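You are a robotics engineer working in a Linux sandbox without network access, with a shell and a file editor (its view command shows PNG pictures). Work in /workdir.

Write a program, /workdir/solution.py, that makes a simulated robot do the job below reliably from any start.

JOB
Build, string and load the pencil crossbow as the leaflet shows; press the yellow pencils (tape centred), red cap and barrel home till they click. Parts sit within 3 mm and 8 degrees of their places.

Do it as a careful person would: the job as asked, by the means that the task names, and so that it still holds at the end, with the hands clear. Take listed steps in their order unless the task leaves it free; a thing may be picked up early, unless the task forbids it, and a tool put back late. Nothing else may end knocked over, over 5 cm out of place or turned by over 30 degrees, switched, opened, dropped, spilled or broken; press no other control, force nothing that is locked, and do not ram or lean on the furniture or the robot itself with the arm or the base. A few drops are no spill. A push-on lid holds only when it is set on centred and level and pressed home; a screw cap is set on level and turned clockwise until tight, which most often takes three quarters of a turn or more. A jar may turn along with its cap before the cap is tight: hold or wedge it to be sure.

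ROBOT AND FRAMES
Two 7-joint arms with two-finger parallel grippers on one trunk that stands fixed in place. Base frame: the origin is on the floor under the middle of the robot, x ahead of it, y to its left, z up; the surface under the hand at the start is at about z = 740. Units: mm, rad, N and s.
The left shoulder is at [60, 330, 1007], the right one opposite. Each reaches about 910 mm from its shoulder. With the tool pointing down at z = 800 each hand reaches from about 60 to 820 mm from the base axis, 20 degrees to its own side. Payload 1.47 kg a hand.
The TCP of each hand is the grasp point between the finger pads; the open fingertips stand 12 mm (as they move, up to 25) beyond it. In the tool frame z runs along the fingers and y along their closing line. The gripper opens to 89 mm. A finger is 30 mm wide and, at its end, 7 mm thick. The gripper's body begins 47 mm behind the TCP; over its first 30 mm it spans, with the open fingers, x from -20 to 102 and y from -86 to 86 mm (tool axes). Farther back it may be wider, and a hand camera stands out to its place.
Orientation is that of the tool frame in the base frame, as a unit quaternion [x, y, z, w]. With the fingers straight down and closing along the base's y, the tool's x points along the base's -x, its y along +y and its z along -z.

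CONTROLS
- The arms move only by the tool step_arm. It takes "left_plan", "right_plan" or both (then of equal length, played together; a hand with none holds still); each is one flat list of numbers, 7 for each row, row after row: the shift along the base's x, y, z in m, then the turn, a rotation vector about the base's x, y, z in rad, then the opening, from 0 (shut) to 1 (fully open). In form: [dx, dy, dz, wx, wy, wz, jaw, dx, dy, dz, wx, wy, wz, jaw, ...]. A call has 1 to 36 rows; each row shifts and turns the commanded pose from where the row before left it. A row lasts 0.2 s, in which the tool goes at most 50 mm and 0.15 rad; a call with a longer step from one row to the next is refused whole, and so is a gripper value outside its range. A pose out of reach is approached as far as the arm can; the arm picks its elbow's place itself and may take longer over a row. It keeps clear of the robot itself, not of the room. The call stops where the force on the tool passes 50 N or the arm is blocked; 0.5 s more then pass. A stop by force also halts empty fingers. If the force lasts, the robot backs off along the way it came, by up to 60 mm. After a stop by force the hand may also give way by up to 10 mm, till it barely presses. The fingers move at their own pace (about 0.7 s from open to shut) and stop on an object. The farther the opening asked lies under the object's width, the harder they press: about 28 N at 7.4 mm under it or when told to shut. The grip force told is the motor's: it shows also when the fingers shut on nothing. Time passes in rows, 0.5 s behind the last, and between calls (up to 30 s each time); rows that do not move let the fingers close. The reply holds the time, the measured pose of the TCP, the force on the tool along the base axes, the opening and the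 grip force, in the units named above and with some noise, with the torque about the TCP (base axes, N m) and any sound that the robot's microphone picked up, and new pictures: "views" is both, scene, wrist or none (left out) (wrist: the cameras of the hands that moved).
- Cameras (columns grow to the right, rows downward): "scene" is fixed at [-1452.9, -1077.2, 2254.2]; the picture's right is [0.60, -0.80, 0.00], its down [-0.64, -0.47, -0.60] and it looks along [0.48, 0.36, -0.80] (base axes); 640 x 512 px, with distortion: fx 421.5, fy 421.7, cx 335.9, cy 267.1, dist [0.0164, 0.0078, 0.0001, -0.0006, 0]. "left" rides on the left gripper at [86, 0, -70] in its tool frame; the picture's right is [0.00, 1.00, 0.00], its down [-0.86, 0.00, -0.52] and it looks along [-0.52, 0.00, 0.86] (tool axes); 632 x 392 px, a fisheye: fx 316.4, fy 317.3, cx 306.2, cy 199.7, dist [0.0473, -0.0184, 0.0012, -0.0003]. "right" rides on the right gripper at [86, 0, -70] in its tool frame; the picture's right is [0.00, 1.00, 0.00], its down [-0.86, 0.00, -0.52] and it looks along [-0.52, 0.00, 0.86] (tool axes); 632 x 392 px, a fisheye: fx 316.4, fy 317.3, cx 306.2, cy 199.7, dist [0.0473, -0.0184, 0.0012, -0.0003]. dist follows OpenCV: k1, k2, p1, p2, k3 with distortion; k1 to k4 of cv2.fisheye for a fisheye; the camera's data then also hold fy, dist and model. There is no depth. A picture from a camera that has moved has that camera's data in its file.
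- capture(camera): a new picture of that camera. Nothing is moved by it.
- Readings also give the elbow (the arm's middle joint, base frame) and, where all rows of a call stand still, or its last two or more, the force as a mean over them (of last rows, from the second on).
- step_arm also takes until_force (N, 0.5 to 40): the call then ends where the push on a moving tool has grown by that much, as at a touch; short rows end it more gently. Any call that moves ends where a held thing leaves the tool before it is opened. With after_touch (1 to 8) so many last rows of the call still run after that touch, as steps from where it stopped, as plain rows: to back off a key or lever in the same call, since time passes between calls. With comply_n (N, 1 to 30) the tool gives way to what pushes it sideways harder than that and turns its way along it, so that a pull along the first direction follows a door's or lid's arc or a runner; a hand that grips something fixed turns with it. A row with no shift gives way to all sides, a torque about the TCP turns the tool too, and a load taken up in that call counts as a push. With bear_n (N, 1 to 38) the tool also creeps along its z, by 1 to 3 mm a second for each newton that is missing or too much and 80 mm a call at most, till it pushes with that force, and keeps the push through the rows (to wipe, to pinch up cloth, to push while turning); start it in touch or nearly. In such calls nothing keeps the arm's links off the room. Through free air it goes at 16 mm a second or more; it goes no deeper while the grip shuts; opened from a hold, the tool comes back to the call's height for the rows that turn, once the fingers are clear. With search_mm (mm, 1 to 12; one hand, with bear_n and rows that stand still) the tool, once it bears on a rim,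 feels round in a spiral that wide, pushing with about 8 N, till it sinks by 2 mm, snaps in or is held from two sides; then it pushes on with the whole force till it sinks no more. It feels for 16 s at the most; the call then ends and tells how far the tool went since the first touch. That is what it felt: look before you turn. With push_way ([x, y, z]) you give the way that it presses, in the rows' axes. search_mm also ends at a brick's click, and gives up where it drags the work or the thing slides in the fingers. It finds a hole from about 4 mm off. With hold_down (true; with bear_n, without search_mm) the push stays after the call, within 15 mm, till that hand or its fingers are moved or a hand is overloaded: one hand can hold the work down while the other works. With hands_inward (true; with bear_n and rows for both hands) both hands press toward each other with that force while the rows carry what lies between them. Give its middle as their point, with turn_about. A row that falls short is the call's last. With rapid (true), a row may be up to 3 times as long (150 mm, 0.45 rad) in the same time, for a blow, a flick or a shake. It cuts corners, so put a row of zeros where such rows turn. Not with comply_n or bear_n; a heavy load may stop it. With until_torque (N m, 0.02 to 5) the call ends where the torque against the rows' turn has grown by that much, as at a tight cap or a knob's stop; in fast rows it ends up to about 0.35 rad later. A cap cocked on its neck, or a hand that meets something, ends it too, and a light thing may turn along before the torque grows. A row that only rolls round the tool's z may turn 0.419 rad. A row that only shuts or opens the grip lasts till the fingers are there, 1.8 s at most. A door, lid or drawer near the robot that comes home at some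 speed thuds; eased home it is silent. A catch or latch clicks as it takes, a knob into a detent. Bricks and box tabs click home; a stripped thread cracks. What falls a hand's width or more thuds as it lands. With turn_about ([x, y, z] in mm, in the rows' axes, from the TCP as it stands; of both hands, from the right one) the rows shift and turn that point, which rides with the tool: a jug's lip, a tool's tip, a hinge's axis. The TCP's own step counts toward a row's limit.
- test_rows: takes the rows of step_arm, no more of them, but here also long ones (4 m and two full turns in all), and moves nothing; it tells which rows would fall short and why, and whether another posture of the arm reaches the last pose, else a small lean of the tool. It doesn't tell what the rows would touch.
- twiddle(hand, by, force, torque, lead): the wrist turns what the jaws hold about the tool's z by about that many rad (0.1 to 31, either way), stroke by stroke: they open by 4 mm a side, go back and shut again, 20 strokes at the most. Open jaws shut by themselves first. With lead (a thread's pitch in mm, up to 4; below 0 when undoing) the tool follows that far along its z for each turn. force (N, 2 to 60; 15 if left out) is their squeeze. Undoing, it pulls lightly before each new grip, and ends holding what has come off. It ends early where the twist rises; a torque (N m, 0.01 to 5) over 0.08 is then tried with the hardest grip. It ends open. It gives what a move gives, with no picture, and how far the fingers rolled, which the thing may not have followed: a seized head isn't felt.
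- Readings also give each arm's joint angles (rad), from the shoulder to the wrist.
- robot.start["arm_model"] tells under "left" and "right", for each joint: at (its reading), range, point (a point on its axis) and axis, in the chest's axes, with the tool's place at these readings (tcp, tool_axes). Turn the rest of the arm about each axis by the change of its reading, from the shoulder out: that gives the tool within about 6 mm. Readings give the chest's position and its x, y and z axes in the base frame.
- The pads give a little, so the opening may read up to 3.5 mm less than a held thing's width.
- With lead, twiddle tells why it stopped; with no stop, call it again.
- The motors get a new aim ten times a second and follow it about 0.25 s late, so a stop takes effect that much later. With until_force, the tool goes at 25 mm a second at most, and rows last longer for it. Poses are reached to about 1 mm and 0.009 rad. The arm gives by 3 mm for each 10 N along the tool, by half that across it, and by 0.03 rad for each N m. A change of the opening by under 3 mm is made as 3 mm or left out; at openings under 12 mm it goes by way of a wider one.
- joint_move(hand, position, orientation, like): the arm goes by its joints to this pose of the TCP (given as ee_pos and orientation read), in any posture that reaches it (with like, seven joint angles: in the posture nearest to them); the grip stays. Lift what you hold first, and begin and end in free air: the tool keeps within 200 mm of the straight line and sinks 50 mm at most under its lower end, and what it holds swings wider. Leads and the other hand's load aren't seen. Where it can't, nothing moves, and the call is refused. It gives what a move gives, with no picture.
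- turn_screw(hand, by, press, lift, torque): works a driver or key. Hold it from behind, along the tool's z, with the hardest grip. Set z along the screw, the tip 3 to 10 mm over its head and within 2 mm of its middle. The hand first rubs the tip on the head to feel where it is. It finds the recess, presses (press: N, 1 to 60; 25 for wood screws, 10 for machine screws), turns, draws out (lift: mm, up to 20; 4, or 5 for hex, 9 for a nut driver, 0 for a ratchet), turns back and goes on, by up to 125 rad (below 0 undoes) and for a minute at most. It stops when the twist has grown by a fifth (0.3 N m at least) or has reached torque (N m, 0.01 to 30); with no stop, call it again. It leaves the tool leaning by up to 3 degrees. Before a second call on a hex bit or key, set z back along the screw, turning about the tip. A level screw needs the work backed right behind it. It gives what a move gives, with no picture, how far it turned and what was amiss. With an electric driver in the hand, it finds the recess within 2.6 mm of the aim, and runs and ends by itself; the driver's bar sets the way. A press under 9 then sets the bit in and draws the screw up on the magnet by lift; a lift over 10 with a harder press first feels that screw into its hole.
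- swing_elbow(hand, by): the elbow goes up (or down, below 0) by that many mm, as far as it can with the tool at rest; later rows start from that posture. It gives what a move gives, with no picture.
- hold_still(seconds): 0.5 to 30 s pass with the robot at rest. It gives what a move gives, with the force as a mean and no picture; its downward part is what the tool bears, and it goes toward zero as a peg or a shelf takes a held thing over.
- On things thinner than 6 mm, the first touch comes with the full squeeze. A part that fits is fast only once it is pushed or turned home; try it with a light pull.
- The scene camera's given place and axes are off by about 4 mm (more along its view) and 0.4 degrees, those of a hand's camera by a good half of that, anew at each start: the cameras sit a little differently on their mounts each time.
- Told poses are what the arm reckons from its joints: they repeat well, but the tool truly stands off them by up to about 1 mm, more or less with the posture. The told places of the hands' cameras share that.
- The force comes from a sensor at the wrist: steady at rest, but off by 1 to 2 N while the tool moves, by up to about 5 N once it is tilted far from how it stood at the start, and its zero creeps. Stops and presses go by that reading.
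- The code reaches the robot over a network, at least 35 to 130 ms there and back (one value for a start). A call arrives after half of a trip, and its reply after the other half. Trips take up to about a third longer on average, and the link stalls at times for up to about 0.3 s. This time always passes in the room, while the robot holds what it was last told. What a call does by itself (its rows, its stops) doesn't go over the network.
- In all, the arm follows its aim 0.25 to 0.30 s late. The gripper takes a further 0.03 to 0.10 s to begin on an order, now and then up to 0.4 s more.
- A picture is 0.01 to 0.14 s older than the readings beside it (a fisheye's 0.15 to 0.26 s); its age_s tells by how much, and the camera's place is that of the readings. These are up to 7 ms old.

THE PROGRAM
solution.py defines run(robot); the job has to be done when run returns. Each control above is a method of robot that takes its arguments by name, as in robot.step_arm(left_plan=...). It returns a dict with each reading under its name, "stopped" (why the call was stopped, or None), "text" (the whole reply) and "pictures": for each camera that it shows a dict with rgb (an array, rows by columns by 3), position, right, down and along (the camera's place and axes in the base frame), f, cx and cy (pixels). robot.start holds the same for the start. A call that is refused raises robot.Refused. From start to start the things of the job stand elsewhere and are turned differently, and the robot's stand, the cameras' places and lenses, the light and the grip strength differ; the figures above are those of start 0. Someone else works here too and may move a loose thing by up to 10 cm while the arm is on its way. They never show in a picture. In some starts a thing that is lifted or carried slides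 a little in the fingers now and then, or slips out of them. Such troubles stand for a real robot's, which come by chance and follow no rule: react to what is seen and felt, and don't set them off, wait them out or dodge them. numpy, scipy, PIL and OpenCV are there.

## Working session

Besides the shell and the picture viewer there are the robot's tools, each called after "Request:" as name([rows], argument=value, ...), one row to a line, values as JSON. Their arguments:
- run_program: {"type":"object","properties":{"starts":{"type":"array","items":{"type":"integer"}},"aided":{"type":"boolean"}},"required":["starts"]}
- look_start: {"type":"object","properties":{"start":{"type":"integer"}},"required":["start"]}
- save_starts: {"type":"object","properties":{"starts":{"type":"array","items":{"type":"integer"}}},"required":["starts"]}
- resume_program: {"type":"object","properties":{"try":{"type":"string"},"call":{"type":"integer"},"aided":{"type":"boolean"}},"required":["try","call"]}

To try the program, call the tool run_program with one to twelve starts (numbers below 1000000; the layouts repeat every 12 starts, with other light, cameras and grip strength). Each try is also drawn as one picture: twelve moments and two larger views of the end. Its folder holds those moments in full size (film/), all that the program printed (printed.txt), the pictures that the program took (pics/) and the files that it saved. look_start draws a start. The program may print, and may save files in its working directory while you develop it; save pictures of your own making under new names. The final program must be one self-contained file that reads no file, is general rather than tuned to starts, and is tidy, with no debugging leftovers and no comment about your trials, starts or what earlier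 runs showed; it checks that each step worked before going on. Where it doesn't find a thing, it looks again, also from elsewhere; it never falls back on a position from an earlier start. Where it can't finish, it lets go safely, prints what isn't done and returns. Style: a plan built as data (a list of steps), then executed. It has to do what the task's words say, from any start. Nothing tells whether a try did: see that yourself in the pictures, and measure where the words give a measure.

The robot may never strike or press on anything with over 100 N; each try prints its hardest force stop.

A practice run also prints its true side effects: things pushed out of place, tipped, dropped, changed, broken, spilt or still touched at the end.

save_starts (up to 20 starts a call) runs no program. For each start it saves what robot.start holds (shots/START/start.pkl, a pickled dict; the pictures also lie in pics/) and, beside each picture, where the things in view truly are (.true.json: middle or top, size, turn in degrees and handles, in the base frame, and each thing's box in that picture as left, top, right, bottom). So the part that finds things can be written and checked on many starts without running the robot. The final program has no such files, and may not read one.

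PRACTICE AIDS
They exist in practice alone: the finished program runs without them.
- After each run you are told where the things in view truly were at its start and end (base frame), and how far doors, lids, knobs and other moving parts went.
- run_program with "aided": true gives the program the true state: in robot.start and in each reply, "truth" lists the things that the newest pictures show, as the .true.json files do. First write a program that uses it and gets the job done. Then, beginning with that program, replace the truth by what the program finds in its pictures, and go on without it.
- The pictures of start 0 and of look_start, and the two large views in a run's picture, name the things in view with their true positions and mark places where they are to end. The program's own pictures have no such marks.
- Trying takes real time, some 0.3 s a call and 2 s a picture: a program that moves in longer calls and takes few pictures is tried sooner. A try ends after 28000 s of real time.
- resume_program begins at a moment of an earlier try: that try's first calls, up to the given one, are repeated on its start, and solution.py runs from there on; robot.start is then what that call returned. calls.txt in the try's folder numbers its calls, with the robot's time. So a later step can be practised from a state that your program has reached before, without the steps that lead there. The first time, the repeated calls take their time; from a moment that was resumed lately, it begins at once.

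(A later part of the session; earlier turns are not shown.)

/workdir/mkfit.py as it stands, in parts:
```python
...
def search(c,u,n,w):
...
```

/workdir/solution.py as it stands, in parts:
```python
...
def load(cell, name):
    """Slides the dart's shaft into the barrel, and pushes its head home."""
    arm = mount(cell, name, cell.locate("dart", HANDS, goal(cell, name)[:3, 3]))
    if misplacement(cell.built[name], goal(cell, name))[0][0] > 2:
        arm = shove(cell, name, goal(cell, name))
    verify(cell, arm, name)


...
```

Request:
run_program(starts=[192,193,194,195,196,197,198,199,200,201,202,203])

```text
start 192: the program ran to its end; ended at 1691 s after 1301 calls; force stops 0; side effects: none; picture: runs/035_start192/film.png
truly, at the start (base frame, mm): crossbow jig middle [391.0, 184.0, 774.0], turned -94.0 degrees; stock pencil middle [384.0, 457.0, 765.0], turned 2.0 degrees; stock pencil middle [385.0, 417.0, 765.0], turned 2.0 degrees; cross saddle middle [350.0, -268.0, 750.0], turned -61.0 degrees; wound band middle [530.0, 201.0, 746.0], turned -32.0 degrees; wound band middle [405.0, -88.0, 755.0], turned -90.0 degrees; banded clothes peg middle [334.0, -55.0, 763.0], turned 116.0 degrees; string tip middle [333.0, 23.0, 751.0], turned 16.0 degrees; string tip middle [350.0, -7.0, 763.0], turned 101.0 degrees; eraser-tipped dart middle [320.0, 375.0, 766.0], turned -178.0 degrees; taped pencil middle [382.0, 537.0, 765.0], turned -88.0 degrees; taped pencil middle [383.0, 497.0, 765.0], turned -88.0 degrees; cross cap middle [551.0, -160.0, 754.0], turned 111.0 degrees; short barrel middle [447.0, 378.0, 765.0], turned 2.0 degrees; clip board middle [400.0, -103.0, 750.0], turned -90.0 degrees; bowstring middle [327.0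, 5.0, 753.0]
truly, at the end (base frame, mm): crossbow jig middle [329.0, 180.0, 774.0], turned -90.0 degrees; stock pencil middle [325.0, 198.0, 804.0], turned -90.0 degrees; stock pencil middle [333.0, 198.0, 804.0], turned -90.0 degrees; cross saddle middle [329.0, 136.0, 798.0], turned 0.0 degrees; wound band middle [381.0, 135.0, 796.0], turned -90.0 degrees; wound band middle [276.0, 136.0, 796.0], turned -91.0 degrees; banded clothes peg middle [329.0, 284.0, 811.0], turned -91.0 degrees; string tip middle [250.0, 136.0, 804.0], turned -90.0 degrees; string tip middle [407.0, 135.0, 804.0], turned 90.0 degrees; eraser-tipped dart middle [328.0, 78.0, 814.0], turned -89.0 degrees; taped pencil middle [328.0, 140.0, 797.0], turned -90.0 degrees; taped pencil middle [328.0, 131.0, 797.0], turned -90.0 degrees; cross cap middle [328.0, 117.0, 810.0], turned -91.0 degrees; short barrel middle [328.0, 87.0, 815.0], turned -90.0 degrees; pencil board middle [375.0, 457.0, 753.0], turned -89.0 degrees; bowstring middle [328.0, 135.0, 816.0]
The crossbow is built, strung and loaded.

start 193: the program ran to its end; ended at 1525 s after 1152 calls; force stops 0; side effects: none; picture: runs/035_start193/film.png
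truly, at the start (base frame, mm): crossbow jig middle [515.0, 84.0, 774.0], turned -91.0 degrees; stock pencil middle [516.0, 369.0, 765.0], turned 16.0 degrees; stock pencil middle [527.0, 331.0, 765.0], turned 16.0 degrees; cross saddle middle [354.0, -292.0, 759.0], turned 41.0 degrees; wound band middle [644.0, 39.0, 746.0], turned 162.0 degrees; wound band middle [505.0, -188.0, 755.0], turned -90.0 degrees; banded clothes peg middle [432.0, -175.0, 763.0], turned 34.0 degrees; string tip middle [565.0, -117.0, 764.0], turned -109.0 degrees; string tip middle [591.0, -126.0, 763.0], turned 82.0 degrees; eraser-tipped dart middle [474.0, 275.0, 766.0], turned -164.0 degrees; taped pencil middle [495.0, 447.0, 765.0], turned -74.0 degrees; taped pencil middle [506.0, 408.0, 765.0], turned -74.0 degrees; cross cap middle [374.0, -365.0, 748.0], turned -178.0 degrees; short barrel middle [596.0, 308.0, 765.0], turned 16.0 degrees; clip board middle [500.0, -203.0, 750.0], turned -90.0 degrees; bowstring middle [573.0, -111.0, 759.0]
truly, at the end (base frame, mm): crossbow jig middle [512.0, 82.0, 774.0], turned -93.0 degrees; stock pencil middle [509.0, 100.0, 804.0], turned -93.0 degrees; stock pencil middle [517.0, 100.0, 804.0], turned -93.0 degrees; cross saddle middle [510.0, 37.0, 798.0], turned 87.0 degrees; wound band middle [457.0, 40.0, 796.0], turned -93.0 degrees; wound band middle [564.0, 35.0, 796.0], turned -92.0 degrees; banded clothes peg middle [517.0, 186.0, 811.0], turned -92.0 degrees; string tip middle [431.0, 41.0, 804.0], turned -93.0 degrees; string tip middle [588.0, 33.0, 804.0], turned 87.0 degrees; eraser-tipped dart middle [508.0, -20.0, 814.0], turned -92.0 degrees; taped pencil middle [510.0, 41.0, 797.0], turned -93.0 degrees; taped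 pencil middle [510.0, 33.0, 797.0], turned -93.0 degrees; cross cap middle [509.0, 18.0, 810.0], turned -92.0 degrees; short barrel middle [508.0, -12.0, 815.0], turned -92.0 degrees; pencil board middle [507.0, 367.0, 753.0], turned -74.0 degrees
The crossbow is built, strung and loaded.

start 194: the program ran to its end; ended at 1607 s after 1201 calls; force stops 0; side effects: none; picture: runs/035_start194/film.png
truly, at the start (base frame, mm): crossbow jig middle [472.0, 41.0, 774.0], turned -93.0 degrees; stock pencil middle [484.0, 309.0, 765.0], turned 7.0 degrees; stock pencil middle [489.0, 270.0, 765.0], turned 7.0 degrees; cross saddle middle [613.0, -85.0, 750.0], turned -12.0 degrees; wound band middle [307.0, -100.0, 746.0], turned -178.0 degrees; wound band middle [455.0, -238.0, 755.0], turned -90.0 degrees; banded clothes peg middle [505.0, -317.0, 758.0], turned -27.0 degrees; string tip middle [658.0, -323.0, 750.0], turned 111.0 degrees; string tip middle [646.0, -377.0, 748.0], turned 127.0 degrees; eraser-tipped dart middle [429.0, 221.0, 766.0], turned -173.0 degrees; taped pencil middle [474.0, 389.0, 765.0], turned -83.0 degrees; taped pencil middle [479.0, 349.0, 765.0], turned -83.0 degrees; cross cap middle [339.0, -424.0, 748.0], turned -28.0 degrees; short barrel middle [554.0, 237.0, 765.0], turned 7.0 degrees; clip board middle [450.0, -253.0, 750.0], turned -90.0 degrees; crossbow leaflet middle [783.0, 38.0, 873.0], turned -96.0 degrees
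truly, at the end (base frame, mm): crossbow jig middle [469.0, 39.0, 774.0], turned -94.0 degrees; stock pencil middle [466.0, 57.0, 804.0], turned -94.0 degrees; stock pencil middle [474.0, 56.0, 804.0], turned -94.0 degrees; wound band middle [413.0, -2.0, 796.0], turned -94.0 degrees; wound band middle [519.0, -10.0, 796.0], turned -94.0 degrees; banded clothes peg middle [476.0, 142.0, 811.0], turned -94.0 degrees; string tip middle [387.0, 0.0, 804.0], turned -94.0 degrees; string tip middle [544.0, -12.0, 804.0], turned 86.0 degrees; eraser-tipped dart middle [461.0, -63.0, 814.0], turned -95.0 degrees; taped pencil middle [466.0, -2.0, 797.0], turned -95.0 degrees; taped pencil middle [465.0, -10.0, 797.0], turned -94.0 degrees; cross cap middle [464.0, -25.0, 810.0], turned -94.0 degrees; short barrel middle [461.0, -55.0, 815.0], turned -94.0 degrees; pencil board middle [474.0, 308.0, 753.0], turned -83.0 degrees; clip board middle [450.0, -253.0, 750.0], turned -90.0 degrees
The crossbow is built, strung and loaded.

start 195: the program ran to its end; ended at 1622 s after 1250 calls; force stops 0; side effects: none; picture: runs/035_start195/film.png
truly, at the start (base frame, mm): crossbow jig middle [531.0, 130.0, 774.0], turned -76.0 degrees; stock pencil middle [494.0, 421.0, 765.0], turned 2.0 degrees; stock pencil middle [495.0, 381.0, 765.0], turned 2.0 degrees; cross saddle middle [690.0, -257.0, 750.0], turned 95.0 degrees; wound band middle [610.0, -324.0, 746.0], turned 137.0 degrees; wound band middle [498.0, -127.0, 755.0], turned -92.0 degrees; banded clothes peg middle [350.0, -219.0, 763.0], turned -49.0 degrees; string tip middle [523.0, -112.0, 763.0], turned 56.0 degrees; string tip middle [587.0, -170.0, 757.0], turned 18.0 degrees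; eraser-tipped dart middle [430.0, 339.0, 766.0], turned -178.0 degrees; taped pencil middle [491.0, 501.0, 765.0], turned -88.0 degrees; taped pencil middle [492.0, 461.0, 765.0], turned -88.0 degrees; cross cap middle [577.0, -67.0, 757.0], turned -91.0 degrees; short barrel middle [556.0, 342.0, 765.0], turned 2.0 degrees; clip board middle [493.0, -142.0, 750.0], turned -92.0 degrees; bowstring middle [544.0, -155.0, 753.0]
truly, at the end (base frame, mm): crossbow jig middle [528.0, 127.0, 774.0], turned -77.0 degrees; stock pencil middle [520.0, 144.0, 804.0], turned -77.0 degrees; stock pencil middle [528.0, 146.0, 804.0], turned -77.0 degrees; cross saddle middle [538.0, 83.0, 798.0], turned 103.0 degrees; wound band middle [591.0, 95.0, 796.0], turned 103.0 degrees; wound band middle [487.0, 71.0, 796.0], turned -77.0 degrees; banded clothes peg middle [504.0, 228.0, 811.0], turned -77.0 degrees; string tip middle [615.0, 101.0, 804.0], turned 103.0 degrees; string tip middle [461.0, 66.0, 804.0], turned -77.0 degrees; eraser-tipped dart middle [552.0, 27.0, 814.0], turned -77.0 degrees; taped pencil middle [537.0, 87.0, 797.0], turned -77.0 degrees; taped pencil middle [539.0, 79.0, 797.0], turned -77.0 degrees; cross cap middle [543.0, 65.0, 810.0], turned -77.0 degrees; short barrel middle [549.0, 36.0, 815.0], turned -77.0 degrees; pencil board middle [484.0, 420.0, 753.0], turned -88.0 degrees
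The crossbow is built, strung and loaded.

start 196: the program ran to its end; ended at 1514 s after 1200 calls; force stops 0; side effects: none; picture: runs/035_start196/film.png
truly, at the start (base frame, mm): crossbow jig middle [445.0, 134.0, 774.0], turned -95.0 degrees; stock pencil middle [437.0, 396.0, 765.0], turned 3.0 degrees; stock pencil middle [439.0, 356.0, 765.0], turned 3.0 degrees; cross saddle middle [430.0, -296.0, 758.0], turned -127.0 degrees; wound band middle [307.0, 218.0, 746.0], turned 77.0 degrees; wound band middle [438.0, -167.0, 755.0], turned -89.0 degrees; banded clothes peg middle [336.0, -249.0, 763.0], turned 1.0 degrees; string tip middle [552.0, 13.0, 751.0], turned -65.0 degrees; string tip middle [406.0, -11.0, 751.0], turned -111.0 degrees; eraser-tipped dart middle [374.0, 313.0, 766.0], turned -177.0 degrees; taped pencil middle [433.0, 476.0, 765.0], turned -87.0 degrees; taped pencil middle [435.0, 436.0, 765.0], turned -87.0 degrees; cross cap middle [736.0, -222.0, 748.0], turned 124.0 degrees; short barrel middle [501.0, 318.0, 765.0], turned 3.0 degrees; clip board middle [433.0, -182.0, 750.0], turned -89.0 degrees; bowstring middle [479.0, -15.0, 743.0]
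truly, at the end (base frame, mm): crossbow jig middle [446.0, 133.0, 774.0], turned -95.0 degrees; stock pencil middle [443.0, 152.0, 804.0], turned -95.0 degrees; stock pencil middle [451.0, 151.0, 804.0], turned -95.0 degrees; cross saddle middle [441.0, 89.0, 798.0], turned -95.0 degrees; wound band middle [388.0, 93.0, 796.0], turned 85.0 degrees; wound band middle [495.0, 84.0, 796.0], turned -95.0 degrees; banded clothes peg middle [455.0, 237.0, 811.0], turned -95.0 degrees; string tip middle [520.0, 82.0, 804.0], turned 84.0 degrees; string tip middle [363.0, 95.0, 804.0], turned -95.0 degrees; eraser-tipped dart middle [436.0, 31.0, 814.0], turned -94.0 degrees; taped pencil middle [442.0, 93.0, 797.0], turned -95.0 degrees; taped pencil middle [441.0, 84.0, 797.0], turned -95.0 degrees; cross cap middle [440.0, 70.0, 810.0], turned -95.0 degrees; short barrel middle [437.0, 40.0, 815.0], turned -95.0 degrees; pencil board middle [427.0, 395.0, 753.0], turned -88.0 degrees
The crossbow is built, strung and loaded.

start 197: the program ran to its end; ended at 1551 s after 1200 calls; force stops 0; side effects: none; picture: runs/035_start197/film.png
truly, at the start (base frame, mm): crossbow jig middle [622.0, 65.0, 774.0], turned -89.0 degrees; stock pencil middle [633.0, 360.0, 765.0], turned 10.0 degrees; stock pencil middle [640.0, 321.0, 765.0], turned 10.0 degrees; cross saddle middle [781.0, -32.0, 750.0], turned 25.0 degrees; wound band middle [528.0, -211.0, 755.0], turned -11.0 degrees; wound band middle [581.0, -189.0, 755.0], turned -94.0 degrees; banded clothes peg middle [634.0, -353.0, 750.0], turned -180.0 degrees; string tip middle [626.0, -81.0, 751.0], turned -23.0 degrees; string tip middle [552.0, -74.0, 753.0], turned -10.0 degrees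; eraser-tipped dart middle [581.0, 270.0, 766.0], turned -170.0 degrees; taped pencil middle [618.0, 439.0, 765.0], turned -80.0 degrees; taped pencil middle [626.0, 400.0, 765.0], turned -80.0 degrees; cross cap middle [677.0, -189.0, 757.0], turned 40.0 degrees; short barrel middle [706.0, 291.0, 765.0], turned 10.0 degrees; clip board middle [575.0, -204.0, 750.0], turned -94.0 degrees; bowstring middle [589.0, -61.0, 760.0]
truly, at the end (base frame, mm): crossbow jig middle [622.0, 65.0, 774.0], turned -89.0 degrees; stock pencil middle [618.0, 83.0, 804.0], turned -89.0 degrees; stock pencil middle [626.0, 83.0, 804.0], turned -89.0 degrees; cross saddle middle [623.0, 20.0, 798.0], turned 91.0 degrees; wound band middle [678.0, 20.0, 796.0], turned 91.0 degrees; wound band middle [570.0, 19.0, 796.0], turned -89.0 degrees; banded clothes peg middle [620.0, 168.0, 811.0], turned -89.0 degrees; string tip middle [702.0, 21.0, 804.0], turned 91.0 degrees; string tip middle [544.0, 19.0, 804.0], turned -89.0 degrees; eraser-tipped dart middle [625.0, -39.0, 814.0], turned -90.0 degrees; taped pencil middle [623.0, 24.0, 797.0], turned -89.0 degrees; taped pencil middle [623.0, 15.0, 797.0], turned -89.0 degrees; cross cap middle [624.0, 1.0, 810.0], turned -89.0 degrees; short barrel middle [624.0, -29.0, 815.0], turned -89.0 degrees
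The crossbow is built, strung and loaded.

start 198: the program ran to its end; ended at 1541 s after 1139 calls; force stops 0; side effects: none; picture: runs/035_start198/film.png
truly, at the start (base frame, mm): crossbow jig middle [482.0, 93.0, 774.0], turned -91.0 degrees; stock pencil middle [485.0, 366.0, 765.0], turned 7.0 degrees; stock pencil middle [490.0, 327.0, 765.0], turned 7.0 degrees; cross saddle middle [431.0, -72.0, 755.0], turned -92.0 degrees; wound band middle [357.0, 76.0, 746.0], turned 101.0 degrees; wound band middle [436.0, -179.0, 755.0], turned -93.0 degrees; banded clothes peg middle [517.0, -216.0, 763.0], turned 68.0 degrees; string tip middle [369.0, -90.0, 766.0], turned 132.0 degrees; string tip middle [355.0, -235.0, 763.0], turned 129.0 degrees; eraser-tipped dart middle [430.0, 279.0, 766.0], turned -173.0 degrees; taped pencil middle [475.0, 446.0, 765.0], turned -83.0 degrees; taped pencil middle [480.0, 406.0, 765.0], turned -83.0 degrees; cross cap middle [677.0, -305.0, 748.0], turned -110.0 degrees; short barrel middle [555.0, 294.0, 765.0], turned 7.0 degrees; clip board middle [431.0, -193.0, 750.0], turned -93.0 degrees; pencil board middle [475.0, 365.0, 753.0], turned -83.0 degrees
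truly, at the end (base frame, mm): crossbow jig middle [482.0, 93.0, 774.0], turned -91.0 degrees; stock pencil middle [478.0, 111.0, 804.0], turned -91.0 degrees; stock pencil middle [486.0, 111.0, 804.0], turned -91.0 degrees; cross saddle middle [481.0, 48.0, 798.0], turned -91.0 degrees; wound band middle [428.0, 48.0, 796.0], turned 89.0 degrees; wound band middle [536.0, 47.0, 796.0], turned -91.0 degrees; banded clothes peg middle [483.0, 196.0, 811.0], turned -91.0 degrees; string tip middle [403.0, 49.0, 804.0], turned -91.0 degrees; string tip middle [560.0, 46.0, 804.0], turned 89.0 degrees; eraser-tipped dart middle [480.0, -10.0, 814.0], turned -90.0 degrees; taped pencil middle [481.0, 52.0, 797.0], turned -91.0 degrees; taped pencil middle [481.0, 44.0, 797.0], turned -91.0 degrees; cross cap middle [481.0, 29.0, 810.0], turned -91.0 degrees; short barrel middle [481.0, -1.0, 815.0], turned -91.0 degrees; pencil board middle [475.0, 365.0, 753.0], turned -83.0 degrees
The crossbow is built, strung and loaded.

start 199: the program ran to its end; ended at 1975 s after 1439 calls; force stops 0; side effects: none; picture: runs/035_start199/film.png
truly, at the start (base frame, mm): crossbow jig middle [444.0, 185.0, 774.0], turned -85.0 degrees; stock pencil middle [450.0, 474.0, 765.0], turned -6.0 degrees; stock pencil middle [445.0, 434.0, 765.0], turned -6.0 degrees; cross saddle middle [506.0, -166.0, 759.0], turned -63.0 degrees; wound band middle [266.0, 1.0, 746.0], turned -93.0 degrees; wound band middle [429.0, -76.0, 755.0], turned -92.0 degrees; banded clothes peg middle [364.0, -261.0, 754.0], turned -32.0 degrees; string tip middle [562.0, 81.0, 752.0], turned 5.0 degrees; string tip middle [547.0, 50.0, 748.0], turned -37.0 degrees;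 eraser-tipped dart middle [375.0, 402.0, 766.0], turned 174.0 degrees; taped pencil middle [459.0, 553.0, 765.0], turned -96.0 degrees; taped pencil middle [454.0, 514.0, 765.0], turned -96.0 degrees; cross cap middle [607.0, 247.0, 748.0], turned -153.0 degrees; short barrel middle [500.0, 387.0, 765.0], turned -6.0 degrees; clip board middle [424.0, -91.0, 750.0], turned -92.0 degrees; bowstring middle [564.0, 94.0, 751.0]
truly, at the end (base frame, mm): crossbow jig middle [442.0, 183.0, 774.0], turned -86.0 degrees; stock pencil middle [437.0, 201.0, 804.0], turned -86.0 degrees; stock pencil middle [445.0, 201.0, 804.0], turned -86.0 degrees; cross saddle middle [446.0, 138.0, 798.0], turned 4.0 degrees; wound band middle [392.0, 134.0, 796.0], turned -86.0 degrees; wound band middle [500.0, 142.0, 796.0], turned -85.0 degrees; banded clothes peg middle [434.0, 286.0, 811.0], turned -86.0 degrees; string tip middle [524.0, 144.0, 804.0], turned 94.0 degrees; string tip middle [367.0, 132.0, 804.0], turned -86.0 degrees; eraser-tipped dart middle [450.0, 80.0, 814.0], turned -84.0 degrees; taped pencil middle [445.0, 142.0, 797.0], turned -86.0 degrees; taped pencil middle [446.0, 134.0, 797.0], turned -86.0 degrees; cross cap middle [447.0, 119.0, 810.0], turned -86.0 degrees; short barrel middle [450.0, 89.0, 815.0], turned -85.0 degrees; pencil board middle [440.0, 475.0, 753.0], turned -96.0 degrees
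The crossbow is built, strung and loaded.

start 200: the program ran to its end; ended at 1532 s after 1145 calls; force stops 0; side effects: none; picture: runs/035_start200/film.png
truly, at the start (base frame, mm): crossbow jig middle [394.0, 36.0, 774.0], turned -97.0 degrees; stock pencil middle [394.0, 326.0, 765.0], turned 5.0 degrees; stock pencil middle [397.0, 286.0, 765.0], turned 5.0 degrees; cross saddle middle [403.0, -379.0, 756.0], turned -106.0 degrees; wound band middle [553.0, 83.0, 746.0], turned -82.0 degrees; wound band middle [396.0, -247.0, 755.0], turned -92.0 degrees; banded clothes peg middle [292.0, -184.0, 763.0], turned 158.0 degrees; string tip middle [340.0, -237.0, 767.0], turned -149.0 degrees; string tip middle [313.0, -251.0, 765.0], turned 147.0 degrees; eraser-tipped dart middle [334.0, 240.0, 766.0], turned -175.0 degrees; taped pencil middle [387.0, 405.0, 765.0], turned -85.0 degrees; taped pencil middle [390.0, 365.0, 765.0], turned -85.0 degrees; cross cap middle [504.0, -180.0, 757.0], turned 164.0 degrees; short barrel middle [460.0, 250.0, 765.0], turned 5.0 degrees; clip board middle [391.0, -262.0, 750.0], turned -92.0 degrees; bowstring middle [329.0, -254.0, 758.0]
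truly, at the end (base frame, mm): crossbow jig middle [395.0, 36.0, 774.0], turned -97.0 degrees; stock pencil middle [393.0, 54.0, 804.0], turned -97.0 degrees; stock pencil middle [401.0, 53.0, 804.0], turned -97.0 degrees; wound band middle [337.0, -3.0, 796.0], turned -97.0 degrees; wound band middle [442.0, -15.0, 796.0], turned -97.0 degrees; banded clothes peg middle [407.0, 139.0, 811.0], turned -96.0 degrees; string tip middle [467.0, -18.0, 804.0], turned 83.0 degrees; string tip middle [311.0, 0.0, 804.0], turned -97.0 degrees; eraser-tipped dart middle [382.0, -66.0, 814.0], turned -97.0 degrees; taped pencil middle [390.0, -5.0, 797.0], turned -97.0 degrees; taped pencil middle [389.0, -13.0, 797.0], turned -97.0 degrees; cross cap middle [387.0, -27.0, 810.0], turned -97.0 degrees; short barrel middle [383.0, -57.0, 815.0], turned -97.0 degrees; pencil board middle [384.0, 324.0, 753.0], turned -85.0 degrees; clip board middle [391.0, -262.0, 750.0], turned -92.0 degrees
The crossbow is built, strung and loaded.

start 201: the program ran to its end; ended at 1401 s after 1138 calls; force stops 0; side effects: none; picture: runs/035_start201/film.png
truly, at the start (base frame, mm): crossbow jig middle [481.0, 129.0, 774.0], turned -83.0 degrees; stock pencil middle [468.0, 427.0, 765.0], turned 8.0 degrees; stock pencil middle [474.0, 387.0, 765.0], turned 8.0 degrees; cross saddle middle [646.0, 34.0, 750.0], turned 79.0 degrees; wound band middle [410.0, -318.0, 746.0], turned -127.0 degrees; wound band middle [455.0, -138.0, 755.0], turned -90.0 degrees; banded clothes peg middle [304.0, 12.0, 754.0], turned -125.0 degrees; string tip middle [651.0, -227.0, 751.0], turned 15.0 degrees; string tip middle [553.0, -239.0, 763.0], turned 61.0 degrees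; eraser-tipped dart middle [414.0, 338.0, 766.0], turned -172.0 degrees; taped pencil middle [457.0, 506.0, 765.0], turned -82.0 degrees; taped pencil middle [463.0, 466.0, 765.0], turned -82.0 degrees; cross cap middle [574.0, -293.0, 750.0], turned -56.0 degrees; short barrel middle [539.0, 355.0, 765.0], turned 8.0 degrees; clip board middle [450.0, -153.0, 750.0], turned -90.0 degrees; bowstring middle [609.0, -248.0, 759.0]
truly, at the end (base frame, mm): crossbow jig middle [481.0, 129.0, 774.0], turned -83.0 degrees; stock pencil middle [474.0, 146.0, 804.0], turned -83.0 degrees; stock pencil middle [482.0, 147.0, 804.0], turned -83.0 degrees; cross saddle middle [486.0, 84.0, 798.0], turned 97.0 degrees; wound band middle [539.0, 91.0, 796.0], turned -83.0 degrees; wound band middle [434.0, 77.0, 796.0], turned -83.0 degrees; banded clothes peg middle [467.0, 232.0, 811.0], turned -83.0 degrees; string tip middle [408.0, 74.0, 804.0], turned -83.0 degrees; string tip middle [564.0, 94.0, 804.0], turned 97.0 degrees; eraser-tipped dart middle [493.0, 27.0, 814.0], turned -83.0 degrees; taped pencil middle [486.0, 88.0, 797.0], turned -83.0 degrees; taped pencil middle [487.0, 80.0, 797.0], turned -83.0 degrees; cross cap middle [488.0, 66.0, 810.0], turned -83.0 degrees; short barrel middle [492.0, 36.0, 815.0], turned -83.0 degrees; pencil board middle [459.0, 425.0, 753.0], turned -82.0 degrees
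The crossbow is built, strung and loaded.

start 202: the program ran to its end; ended at 1553 s after 1201 calls; force stops 0; side effects: none; picture: runs/035_start202/film.png
truly, at the start (base frame, mm): crossbow jig middle [476.0, 135.0, 774.0], turned -88.0 degrees; stock pencil middle [479.0, 429.0, 765.0], turned 12.0 degrees; stock pencil middle [487.0, 390.0, 765.0], turned 12.0 degrees; cross saddle middle [290.0, -185.0, 759.0], turned 113.0 degrees; wound band middle [378.0, -338.0, 746.0], turned 87.0 degrees; wound band middle [434.0, -128.0, 755.0], turned -88.0 degrees; banded clothes peg middle [634.0, -228.0, 754.0], turned 80.0 degrees; string tip middle [588.0, -70.0, 763.0], turned -113.0 degrees; string tip middle [573.0, -159.0, 763.0], turned 171.0 degrees; eraser-tipped dart middle [431.0, 336.0, 766.0], turned -168.0 degrees; taped pencil middle [462.0, 507.0, 765.0], turned -78.0 degrees; taped pencil middle [470.0, 468.0, 765.0], turned -78.0 degrees; cross cap middle [309.0, -261.0, 753.0], turned -157.0 degrees; short barrel middle [555.0, 362.0, 765.0], turned 12.0 degrees; clip board middle [429.0, -144.0, 750.0], turned -88.0 degrees; bowstring middle [555.0, -105.0, 764.0]
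truly, at the end (base frame, mm): crossbow jig middle [475.0, 135.0, 774.0], turned -88.0 degrees; stock pencil middle [470.0, 152.0, 804.0], turned -88.0 degrees; stock pencil middle [479.0, 153.0, 804.0], turned -88.0 degrees; cross saddle middle [477.0, 90.0, 798.0], turned -178.0 degrees; wound band middle [530.0, 91.0, 796.0], turned 92.0 degrees; wound band middle [423.0, 88.0, 796.0], turned -89.0 degrees; banded clothes peg middle [471.0, 238.0, 811.0], turned -88.0 degrees; string tip middle [555.0, 92.0, 804.0], turned 92.0 degrees; string tip middle [398.0, 87.0, 804.0], turned -88.0 degrees; eraser-tipped dart middle [479.0, 32.0, 814.0], turned -89.0 degrees; taped pencil middle [476.0, 94.0, 797.0], turned -88.0 degrees; taped pencil middle [477.0, 85.0, 797.0], turned -88.0 degrees; cross cap middle [477.0, 71.0, 810.0], turned -88.0 degrees; short barrel middle [478.0, 41.0, 815.0], turned -89.0 degrees; pencil board middle [469.0, 426.0, 753.0], turned -78.0 degrees
The crossbow is built, strung and loaded.

start 203: the program ran to its end; ended at 1834 s after 1300 calls; force stops 0; side effects: none; picture: runs/035_start203/film.png
truly, at the start (base frame, mm): crossbow jig middle [415.0, 72.0, 774.0], turned -90.0 degrees; stock pencil middle [406.0, 356.0, 765.0], turned 14.0 degrees; stock pencil middle [416.0, 317.0, 765.0], turned 14.0 degrees; cross saddle middle [565.0, 37.0, 750.0], turned -160.0 degrees; wound band middle [259.0, 42.0, 746.0], turned 103.0 degrees; wound band middle [400.0, -193.0, 755.0], turned -90.0 degrees; banded clothes peg middle [336.0, -309.0, 763.0], turned 174.0 degrees; string tip middle [381.0, -163.0, 763.0], turned 20.0 degrees; string tip middle [395.0, -107.0, 765.0], turned 132.0 degrees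; eraser-tipped dart middle [362.0, 262.0, 766.0], turned -166.0 degrees; taped pencil middle [387.0, 433.0, 765.0], turned -76.0 degrees; taped pencil middle [396.0, 395.0, 765.0], turned -76.0 degrees; cross cap middle [653.0, -225.0, 748.0], turned -166.0 degrees; short barrel middle [485.0, 292.0, 765.0], turned 14.0 degrees; bowstring middle [398.0, -115.0, 760.0]; clip board middle [395.0, -208.0, 750.0], turned -90.0 degrees
truly, at the end (base frame, mm): crossbow jig middle [415.0, 72.0, 774.0], turned -90.0 degrees; stock pencil middle [411.0, 90.0, 804.0], turned -90.0 degrees; stock pencil middle [419.0, 90.0, 804.0], turned -90.0 degrees; wound band middle [361.0, 27.0, 796.0], turned 92.0 degrees; wound band middle [470.0, 27.0, 796.0], turned -90.0 degrees; banded clothes peg middle [416.0, 176.0, 811.0], turned -90.0 degrees; string tip middle [494.0, 27.0, 804.0], turned 90.0 degrees; string tip middle [336.0, 27.0, 804.0], turned -90.0 degrees; eraser-tipped dart middle [415.0, -30.0, 814.0], turned -90.0 degrees; taped pencil middle [415.0, 31.0, 797.0], turned -90.0 degrees; taped pencil middle [415.0, 23.0, 797.0], turned -90.0 degrees; cross cap middle [415.0, 8.0, 810.0], turned -90.0 degrees; short barrel middle [415.0, -22.0, 815.0], turned -90.0 degrees; pencil board middle [397.0, 353.0, 753.0], turned -76.0 degrees; clip board middle [395.0, -208.0, 750.0], turned -90.0 degrees
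The crossbow is built, strung and loaded.
```

```bash
cd /workdir && ls runs/035_start192 && cat > q.py <<'EOF'
import re, numpy as np
txt = """
192 crossbow jig middle [329.0, 180.0, 774.0], turned -90.0 degrees; stock pencil middle [325.0, 198.0, 804.0], turned -90.0 degrees; stock pencil middle [333.0, 198.0, 804.0], turned -90.0 degrees; cross saddle middle [329.0, 136.0, 798.0], turned 0.0 degrees; wound band middle [381.0, 135.0, 796.0], turned -90.0 degrees; wound band middle [276.0, 136.0, 796.0], turned -91.0 degrees; banded clothes peg middle [329.0, 284.0, 811.0], turned -91.0 degrees; string tip middle [250.0, 136.0, 804.0], turned -90.0 degrees; string tip middle [407.0, 135.0, 804.0], turned 90.0 degrees; eraser-tipped dart middle [328.0, 78.0, 814.0], turned -89.0 degrees; taped pencil middle [328.0, 140.0, 797.0], turned -90.0 degrees; taped pencil middle [328.0, 131.0, 797.0], turned -90.0 degrees; cross cap middle [328.0, 117.0, 810.0], turned -91.0 degrees; short barrel middle [328.0, 87.0, 815.0], turned -90.0 degrees
193 crossbow jig middle [512.0, 82.0, 774.0], turned -93.0 degrees; stock pencil middle [509.0, 100.0, 804.0], turned -93.0 degrees; stock pencil middle [517.0, 100.0, 804.0], turned -93.0 degrees; cross saddle middle [510.0, 37.0, 798.0], turned 87.0 degrees; wound band middle [457.0, 40.0, 796.0], turned -93.0 degrees; wound band middle [564.0, 35.0, 796.0], turned -92.0 degrees; banded clothes peg middle [517.0, 186.0, 811.0], turned -92.0 degrees; string tip middle [431.0, 41.0, 804.0], turned -93.0 degrees; string tip middle [588.0, 33.0, 804.0], turned 87.0 degrees; eraser-tipped dart middle [508.0, -20.0, 814.0], turned -92.0 degrees; taped pencil middle [510.0, 41.0, 797.0], turned -93.0 degrees; taped pencil middle [510.0, 33.0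, 797.0], turned -93.0 degrees; cross cap middle [509.0, 18.0, 810.0], turned -92.0 degrees; short barrel middle [508.0, -12.0, 815.0], turned -92.0 degrees
194 crossbow jig middle [469.0, 39.0, 774.0], turned -94.0 degrees; stock pencil middle [466.0, 57.0, 804.0], turned -94.0 degrees; stock pencil middle [474.0, 56.0, 804.0], turned -94.0 degrees; wound band middle [413.0, -2.0, 796.0], turned -94.0 degrees; wound band middle [519.0, -10.0, 796.0], turned -94.0 degrees; banded clothes peg middle [476.0, 142.0, 811.0], turned -94.0 degrees; string tip middle [387.0, 0.0, 804.0], turned -94.0 degrees; string tip middle [544.0, -12.0, 804.0], turned 86.0 degrees; eraser-tipped dart middle [461.0, -63.0, 814.0], turned -95.0 degrees; taped pencil middle [466.0, -2.0, 797.0], turned -95.0 degrees; taped pencil middle [465.0, -10.0, 797.0], turned -94.0 degrees; cross cap middle [464.0, -25.0, 810.0], turned -94.0 degrees; short barrel middle [461.0, -55.0, 815.0], turned -94.0 degrees
195 crossbow jig middle [528.0, 127.0, 774.0], turned -77.0 degrees; stock pencil middle [520.0, 144.0, 804.0], turned -77.0 degrees; stock pencil middle [528.0, 146.0, 804.0], turned -77.0 degrees; cross saddle middle [538.0, 83.0, 798.0], turned 103.0 degrees; wound band middle [591.0, 95.0, 796.0], turned 103.0 degrees; wound band middle [487.0, 71.0, 796.0], turned -77.0 degrees; banded clothes peg middle [504.0, 228.0, 811.0], turned -77.0 degrees; string tip middle [615.0, 101.0, 804.0], turned 103.0 degrees; string tip middle [461.0, 66.0, 804.0], turned -77.0 degrees; eraser-tipped dart middle [552.0, 27.0, 814.0], turned -77.0 degrees; taped pencil middle [537.0, 87.0, 797.0], turned -77.0 degrees; taped pencil middle [539.0, 79.0, 797.0], turned -77.0 degrees; cross cap middle [543.0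, 65.0, 810.0], turned -77.0 degrees; short barrel middle [549.0, 36.0, 815.0], turned -77.0 degrees
196 crossbow jig middle [446.0, 133.0, 774.0], turned -95.0 degrees; stock pencil middle [443.0, 152.0, 804.0], turned -95.0 degrees; stock pencil middle [451.0, 151.0, 804.0], turned -95.0 degrees; cross saddle middle [441.0, 89.0, 798.0], turned -95.0 degrees; wound band middle [388.0, 93.0, 796.0], turned 85.0 degrees; wound band middle [495.0, 84.0, 796.0], turned -95.0 degrees; banded clothes peg middle [455.0, 237.0, 811.0], turned -95.0 degrees; string tip middle [520.0, 82.0, 804.0], turned 84.0 degrees; string tip middle [363.0, 95.0, 804.0], turned -95.0 degrees; eraser-tipped dart middle [436.0, 31.0, 814.0], turned -94.0 degrees; taped pencil middle [442.0, 93.0, 797.0], turned -95.0 degrees; taped pencil middle [441.0, 84.0, 797.0], turned -95.0 degrees; cross cap middle [440.0, 70.0, 810.0], turned -95.0 degrees; short barrel middle [437.0, 40.0, 815.0], turned -95.0 degrees
197 crossbow jig middle [622.0, 65.0, 774.0], turned -89.0 degrees; stock pencil middle [618.0, 83.0, 804.0], turned -89.0 degrees; stock pencil middle [626.0, 83.0, 804.0], turned -89.0 degrees; cross saddle middle [623.0, 20.0, 798.0], turned 91.0 degrees; wound band middle [678.0, 20.0, 796.0], turned 91.0 degrees; wound band middle [570.0, 19.0, 796.0], turned -89.0 degrees; banded clothes peg middle [620.0, 168.0, 811.0], turned -89.0 degrees; string tip middle [702.0, 21.0, 804.0], turned 91.0 degrees; string tip middle [544.0, 19.0, 804.0], turned -89.0 degrees; eraser-tipped dart middle [625.0, -39.0, 814.0], turned -90.0 degrees; taped pencil middle [623.0, 24.0, 797.0], turned -89.0 degrees; taped pencil middle [623.0, 15.0, 797.0], turned -89.0 degrees; cross cap middle [624.0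, 1.0, 810.0], turned -89.0 degrees; short barrel middle [624.0, -29.0, 815.0], turned -89.0 degrees
198 crossbow jig middle [482.0, 93.0, 774.0], turned -91.0 degrees; stock pencil middle [478.0, 111.0, 804.0], turned -91.0 degrees; stock pencil middle [486.0, 111.0, 804.0], turned -91.0 degrees; cross saddle middle [481.0, 48.0, 798.0], turned -91.0 degrees; wound band middle [428.0, 48.0, 796.0], turned 89.0 degrees; wound band middle [536.0, 47.0, 796.0], turned -91.0 degrees; banded clothes peg middle [483.0, 196.0, 811.0], turned -91.0 degrees; string tip middle [403.0, 49.0, 804.0], turned -91.0 degrees; string tip middle [560.0, 46.0, 804.0], turned 89.0 degrees; eraser-tipped dart middle [480.0, -10.0, 814.0], turned -90.0 degrees; taped pencil middle [481.0, 52.0, 797.0], turned -91.0 degrees; taped pencil middle [481.0, 44.0, 797.0], turned -91.0 degrees; cross cap middle [481.0, 29.0, 810.0], turned -91.0 degrees; short barrel middle [481.0, -1.0, 815.0], turned -91.0 degrees
199 crossbow jig middle [442.0, 183.0, 774.0], turned -86.0 degrees; stock pencil middle [437.0, 201.0, 804.0], turned -86.0 degrees; stock pencil middle [445.0, 201.0, 804.0], turned -86.0 degrees; cross saddle middle [446.0, 138.0, 798.0], turned 4.0 degrees; wound band middle [392.0, 134.0, 796.0], turned -86.0 degrees; wound band middle [500.0, 142.0, 796.0], turned -85.0 degrees; banded clothes peg middle [434.0, 286.0, 811.0], turned -86.0 degrees; string tip middle [524.0, 144.0, 804.0], turned 94.0 degrees; string tip middle [367.0, 132.0, 804.0], turned -86.0 degrees; eraser-tipped dart middle [450.0, 80.0, 814.0], turned -84.0 degrees; taped pencil middle [445.0, 142.0, 797.0], turned -86.0 degrees; taped pencil middle [446.0, 134.0, 797.0], turned -86.0 degrees; cross cap middle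 [447.0, 119.0, 810.0], turned -86.0 degrees; short barrel middle [450.0, 89.0, 815.0], turned -85.0 degrees
200 crossbow jig middle [395.0, 36.0, 774.0], turned -97.0 degrees; stock pencil middle [393.0, 54.0, 804.0], turned -97.0 degrees; stock pencil middle [401.0, 53.0, 804.0], turned -97.0 degrees; wound band middle [337.0, -3.0, 796.0], turned -97.0 degrees; wound band middle [442.0, -15.0, 796.0], turned -97.0 degrees; banded clothes peg middle [407.0, 139.0, 811.0], turned -96.0 degrees; string tip middle [467.0, -18.0, 804.0], turned 83.0 degrees; string tip middle [311.0, 0.0, 804.0], turned -97.0 degrees; eraser-tipped dart middle [382.0, -66.0, 814.0], turned -97.0 degrees; taped pencil middle [390.0, -5.0, 797.0], turned -97.0 degrees; taped pencil middle [389.0, -13.0, 797.0], turned -97.0 degrees; cross cap middle [387.0, -27.0, 810.0], turned -97.0 degrees; short barrel middle [383.0, -57.0, 815.0], turned -97.0 degrees
201 crossbow jig middle [481.0, 129.0, 774.0], turned -83.0 degrees; stock pencil middle [474.0, 146.0, 804.0], turned -83.0 degrees; stock pencil middle [482.0, 147.0, 804.0], turned -83.0 degrees; cross saddle middle [486.0, 84.0, 798.0], turned 97.0 degrees; wound band middle [539.0, 91.0, 796.0], turned -83.0 degrees; wound band middle [434.0, 77.0, 796.0], turned -83.0 degrees; banded clothes peg middle [467.0, 232.0, 811.0], turned -83.0 degrees; string tip middle [408.0, 74.0, 804.0], turned -83.0 degrees; string tip middle [564.0, 94.0, 804.0], turned 97.0 degrees; eraser-tipped dart middle [493.0, 27.0, 814.0], turned -83.0 degrees; taped pencil middle [486.0, 88.0, 797.0], turned -83.0 degrees; taped pencil middle [487.0, 80.0, 797.0], turned -83.0 degrees; cross cap middle [488.0, 66.0, 810.0], turned -83.0 degrees; short barrel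 middle [492.0, 36.0, 815.0], turned -83.0 degrees
202 crossbow jig middle [475.0, 135.0, 774.0], turned -88.0 degrees; stock pencil middle [470.0, 152.0, 804.0], turned -88.0 degrees; stock pencil middle [479.0, 153.0, 804.0], turned -88.0 degrees; cross saddle middle [477.0, 90.0, 798.0], turned -178.0 degrees; wound band middle [530.0, 91.0, 796.0], turned 92.0 degrees; wound band middle [423.0, 88.0, 796.0], turned -89.0 degrees; banded clothes peg middle [471.0, 238.0, 811.0], turned -88.0 degrees; string tip middle [555.0, 92.0, 804.0], turned 92.0 degrees; string tip middle [398.0, 87.0, 804.0], turned -88.0 degrees; eraser-tipped dart middle [479.0, 32.0, 814.0], turned -89.0 degrees; taped pencil middle [476.0, 94.0, 797.0], turned -88.0 degrees; taped pencil middle [477.0, 85.0, 797.0], turned -88.0 degrees; cross cap middle [477.0, 71.0, 810.0], turned -88.0 degrees; short barrel middle [478.0, 41.0, 815.0], turned -89.0 degrees
203 crossbow jig middle [415.0, 72.0, 774.0], turned -90.0 degrees; stock pencil middle [411.0, 90.0, 804.0], turned -90.0 degrees; stock pencil middle [419.0, 90.0, 804.0], turned -90.0 degrees; wound band middle [361.0, 27.0, 796.0], turned 92.0 degrees; wound band middle [470.0, 27.0, 796.0], turned -90.0 degrees; banded clothes peg middle [416.0, 176.0, 811.0], turned -90.0 degrees; string tip middle [494.0, 27.0, 804.0], turned 90.0 degrees; string tip middle [336.0, 27.0, 804.0], turned -90.0 degrees; eraser-tipped dart middle [415.0, -30.0, 814.0], turned -90.0 degrees; taped pencil middle [415.0, 31.0, 797.0], turned -90.0 degrees; taped pencil middle [415.0, 23.0, 797.0], turned -90.0 degrees; cross cap middle [415.0, 8.0, 810.0], turned -90.0 degrees; short barrel middle [415.0, -22.0, 815.0], turned -90.0 degrees
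"""
open('/workdir/ends_035.txt','w').write(txt)
EOF
python q.py; cat > meas.py <<'EOF'
import re,sys,numpy as np
W={'stock pencil':[(-19,4.2,804),(-19,-4.2,804)],'cross saddle':[(45,0,798)],'wound band':[(45,53.8,796),(45,-53.8,796)],'banded clothes peg':[(-104,0,811)],
'string tip':[(45,79.3,804),(45,-79.3,804)],'eraser-tipped dart':[(103.5,0,814)],'taped pencil':[(49.2,0,797),(40.8,0,797)],'cross cap':[(64,0,810)],'short barrel':[(94.5,0,815)]}
for l in open(sys.argv[1]):
    if not l.strip(): continue
    k,rest=l.split(' ',1); it=[(m[0].strip(),np.array(eval(m[1])),float(m[2])) for m in re.findall(r'([a-z\- ]+) middle (\[.*?\]), turned (\S+) deg',rest)]
    _,j,a=it[0]; c,s=np.cos(np.radians(a)),np.sin(np.radians(a)); out=[]
    for n,p,t in it[1:]:
        if n not in W: continue
        d=p-j; q=np.array([c*d[0]+s*d[1],-s*d[0]+c*d[1],p[2]]); e=min((q-w for w in W[n]),key=np.linalg.norm)
        out.append((np.linalg.norm(e),n,e.round(1),abs((t-a+45)%90-45)))
    out.sort(key=lambda o:-o[0]); print(k,len(out),'max turn',max(o[3] for o in out),[(round(o[0],1),o[1].split()[-1],list(map(float,o[2]))) for o in out[:3]])
EOF
python meas.py ends_035.txt | sed 's/np.float64//g'; cat runs/035_start*/printed.txt | sort | uniq -c; ls runs/035_start192/film
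```

```text
calls.txt
film
film.png
pics
printed.txt
solution.py
192 13 max turn 1.0 [((1.8), 'dart', [-1.5, -1.0, 0.0]), ((1.8), 'barrel', [-1.5, -1.0, 0.0]), ((1.8), 'band', [0.0, -1.8, 0.0])]
193 13 max turn 1.0 [((2.0), 'dart', [-1.4, 1.3, 0.0]), ((1.2), 'pencil', [1.2, 0.3, 0.0]), ((1.1), 'band', [-0.2, 1.1, 0.0])]
194 12 max turn 1.0 [((1.7), 'pencil', [1.7, -0.4, 0.0]), ((1.5), 'dart', [-1.2, -0.9, 0.0]), ((1.4), 'barrel', [-0.2, -1.4, 0.0])]
195 13 max turn 0.0 [((1.3), 'band', [0.3, 1.3, 0.0]), ((1.1), 'dart', [-0.7, 0.9, 0.0]), ((1.1), 'barrel', [-1.1, -0.0, 0.0])]
196 13 max turn 1.0 [((1.5), 'dart', [-1.0, -1.1, 0.0]), ((1.4), 'barrel', [-1.1, -0.9, 0.0]), ((1.4), 'saddle', [-0.7, -1.1, 0.0])]
197 13 max turn 1.0 [((1.7), 'band', [1.0, 1.4, 0.0]), ((1.3), 'dart', [0.5, 1.2, 0.0]), ((1.1), 'pencil', [1.1, 0.1, 0.0])]
198 13 max turn 1.0 [((1.3), 'peg', [1.0, -0.8, 0.0]), ((1.1), 'tip', [0.4, 1.1, 0.0]), ((1.1), 'band', [0.9, 0.6, 0.0])]
199 13 max turn 2.0 [((1.4), 'barrel', [-0.2, 1.4, 0.0]), ((1.3), 'pencil', [1.3, 0.0, 0.0]), ((1.2), 'band', [-0.1, 1.2, 0.0])]
200 12 max turn 1.0 [((1.4), 'pencil', [1.4, -0.3, 0.0]), ((1.4), 'pencil', [1.4, 0.0, 0.0]), ((1.3), 'tip', [-0.2, -1.3, 0.0])]
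201 13 max turn 0.0 [((1.6), 'pencil', [1.3, -1.0, 0.0]), ((1.4), 'pencil', [1.3, -0.7, 0.0]), ((1.3), 'peg', [0.1, -1.3, 0.0])]
202 13 max turn 1.0 [((1.8), 'pencil', [1.8, -0.2, 0.0]), ((1.2), 'pencil', [1.2, 0.4, 0.0]), ((1.1), 'tip', [0.8, -0.8, 0.0])]
203 12 max turn 2.0 [((1.5), 'dart', [-1.5, -0.0, 0.0]), ((1.2), 'band', [0.0, 1.2, 0.0]), ((1.0), 'pencil', [1.0, 0.2, 0.0])]
     12 The crossbow is built, strung and loaded.
00_0s.png
01_48s.png
02_96s.png
03_158s.png
04_273s.png
05_420s.png
06_577s.png
07_749s.png
08_922s.png
09_1151s.png
10_1420s.png
11_1691s.png
```

View /workdir/runs/035_start192/film.png

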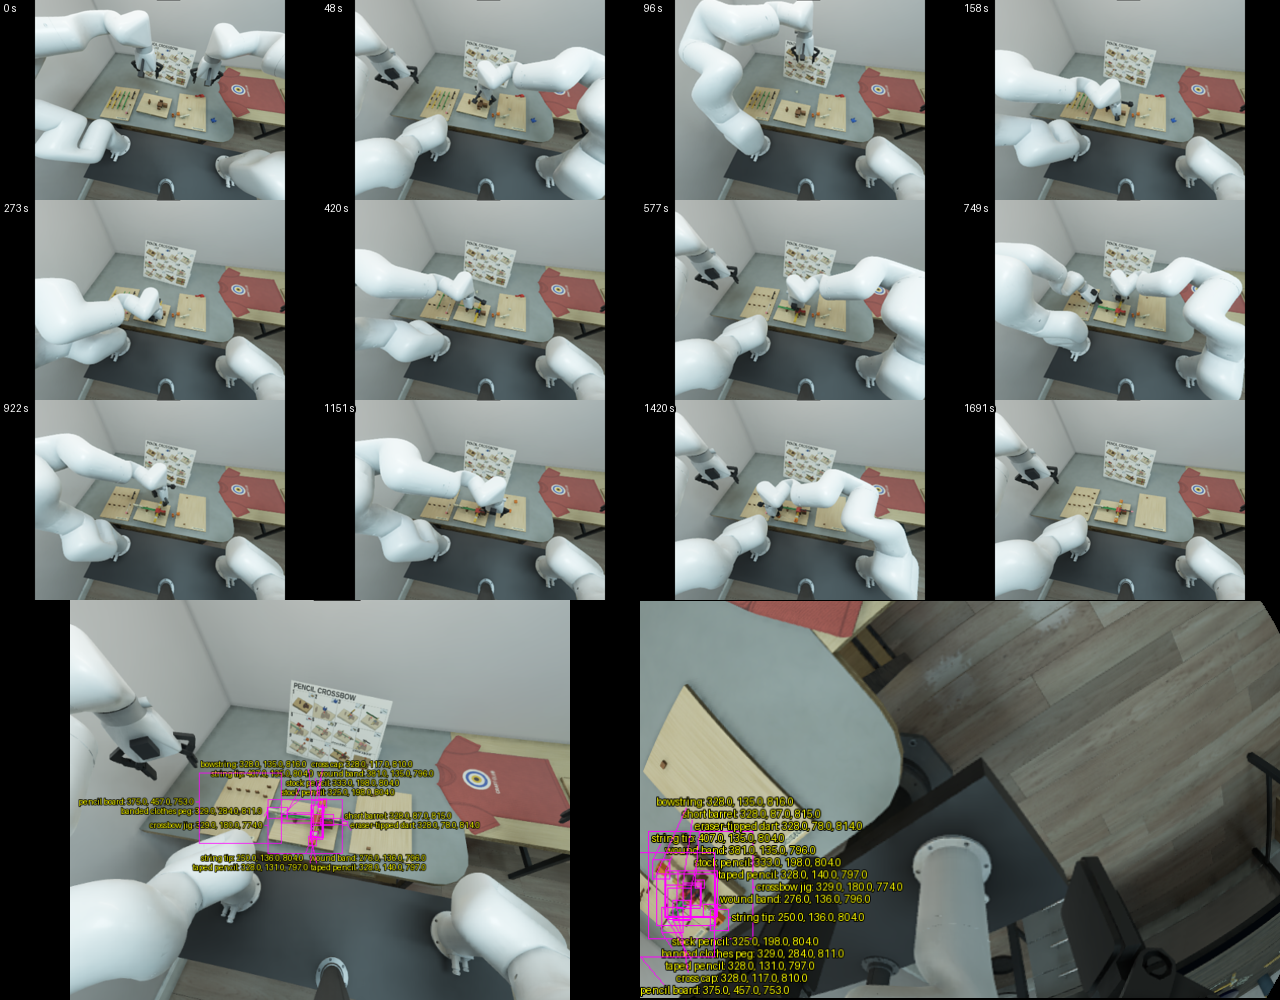

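```bash
cd /workdir && head -5 runs/035_start192/calls.txt | cut -c1-250; ls runs/035_start192/pics | tail -8; ls runs/035_start192/pics | wc -l; for k in $(seq 192 203); do echo "$k: click $(grep -ci click runs/035_start$k/calls.txt) thud $(grep -ci thud runs/035_start$k/calls.txt) left $(grep -ciE 'left the|slip' runs/035_start$k/calls.txt)"; done; grep -n "def sheet" -A14 dev.py
```

```text
1 3.8 s joint_move
2 3.8 s test_rows
3 5.1 s step_arm
4 5.2 s test_rows
5 7.8 s step_arm
963_right.json
963_right.png
966_right.json
966_right.png
969_right.json
969_right.png
975_right.json
975_right.png
362
192: click 0 thud 0 left 0
193: click 0 thud 0 left 0
194: click 0 thud 0 left 0
195: click 0 thud 0 left 0
196: click 0 thud 0 left 0
197: click 0 thud 0 left 0
198: click 0 thud 0 left 0
199: click 0 thud 0 left 0
200: click 0 thud 0 left 0
201: click 0 thud 0 left 0
202: click 0 thud 0 left 0
203: click 0 thud 0 left 0
24:def sheet(ims,cols,name='/workdir/v/a.png'):
25-    ims=list(ims)
26-    while len(ims)%cols: ims=ims+[np.zeros_like(ims[0])]
27-    cv2.imwrite(name,np.vstack([np.hstack(ims[i:i+cols]) for i in range(0,len(ims),cols)]))
28-def fitdims(fn,par,free,groups,reaches=(3,2,1.5),spacing=1,screens=(),wprior=0.3):
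29-    """groups: list of (body, views); the body's shape is replaced"""
30-    par=dict(par)
31-    for reach in reaches:
32-        sh=Shape(fn(**par),spacing); obs=[]
33-        for b,vs in groups:
34-            b.shape=sh
35-            for v in vs:
36-                m=measure(v,b,[b]+list(screens)+list(getattr(b,'screens',[])),reach)
37-                if m: obs.append((groups.index((b,vs)),v,sh.source[m[0]],m[1],m[2],m[4]*m[5]))
38-        G=len(groups); N=len(obs)
```

```bash
cd /workdir && export OMP_NUM_THREADS=1 && cat > q.py <<'EOF'
import glob, cv2, numpy as np, json, re, os, sys
import solution as S
ends={l.split()[0]:l for l in open(sys.argv[1]) if l.strip()}
ims=[]
for k,l in ends.items():
    d=glob.glob(f'runs/{sys.argv[2]}_start{k}')[0]
    fs=sorted(glob.glob(d+'/pics/*_right.png')+glob.glob(d+'/pics/*_left.png'),key=lambda f:int(os.path.basename(f).split('_')[0]))
    cap=np.array(eval(re.search(r'cross cap middle (\[.*?\])',l)[1]))
    best=None
    for f in fs[-8:]:
        j=json.load(open(f[:-3]+'json'))
        p=cap-np.array(j['position']); ang=np.degrees(np.arccos(p@np.array(j['along'])/np.linalg.norm(p)))
        sc=ang+ (fs[::-1].index(f))*1.5
        if best is None or sc<best[0]: best=(sc,f)
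    im=cv2.imread(best[1]); cv2.putText(im,k+' '+os.path.basename(best[1]),(8,22),0,.7,(0,255,255),2); ims.append(im)
for n in range(2):
    sub=ims[6*n:6*n+6]
    cv2.imwrite(f'v/end{n}.png',np.vstack([np.hstack(sub[i:i+2]) for i in range(0,6,2)]))
EOF
cat runs/035_start192/pics/975_right.json | head -c 600; python q.py ends_035.txt 035
```

```text
{"position": [472.7, -113.8, 881.6], "right": [-0.2577, -0.9662, -0.0017], "down": [-0.8262, 0.2195, 0.5189], "along": [-0.5009, 0.135, -0.8548], "f": 316.4, "cx": 306.2, "cy": 199.7, "fy": 317.3, "dist": [0.0473, -0.0184, 0.0012, -0.0003], "model": "fisheye", "age_s": 0.185}
```

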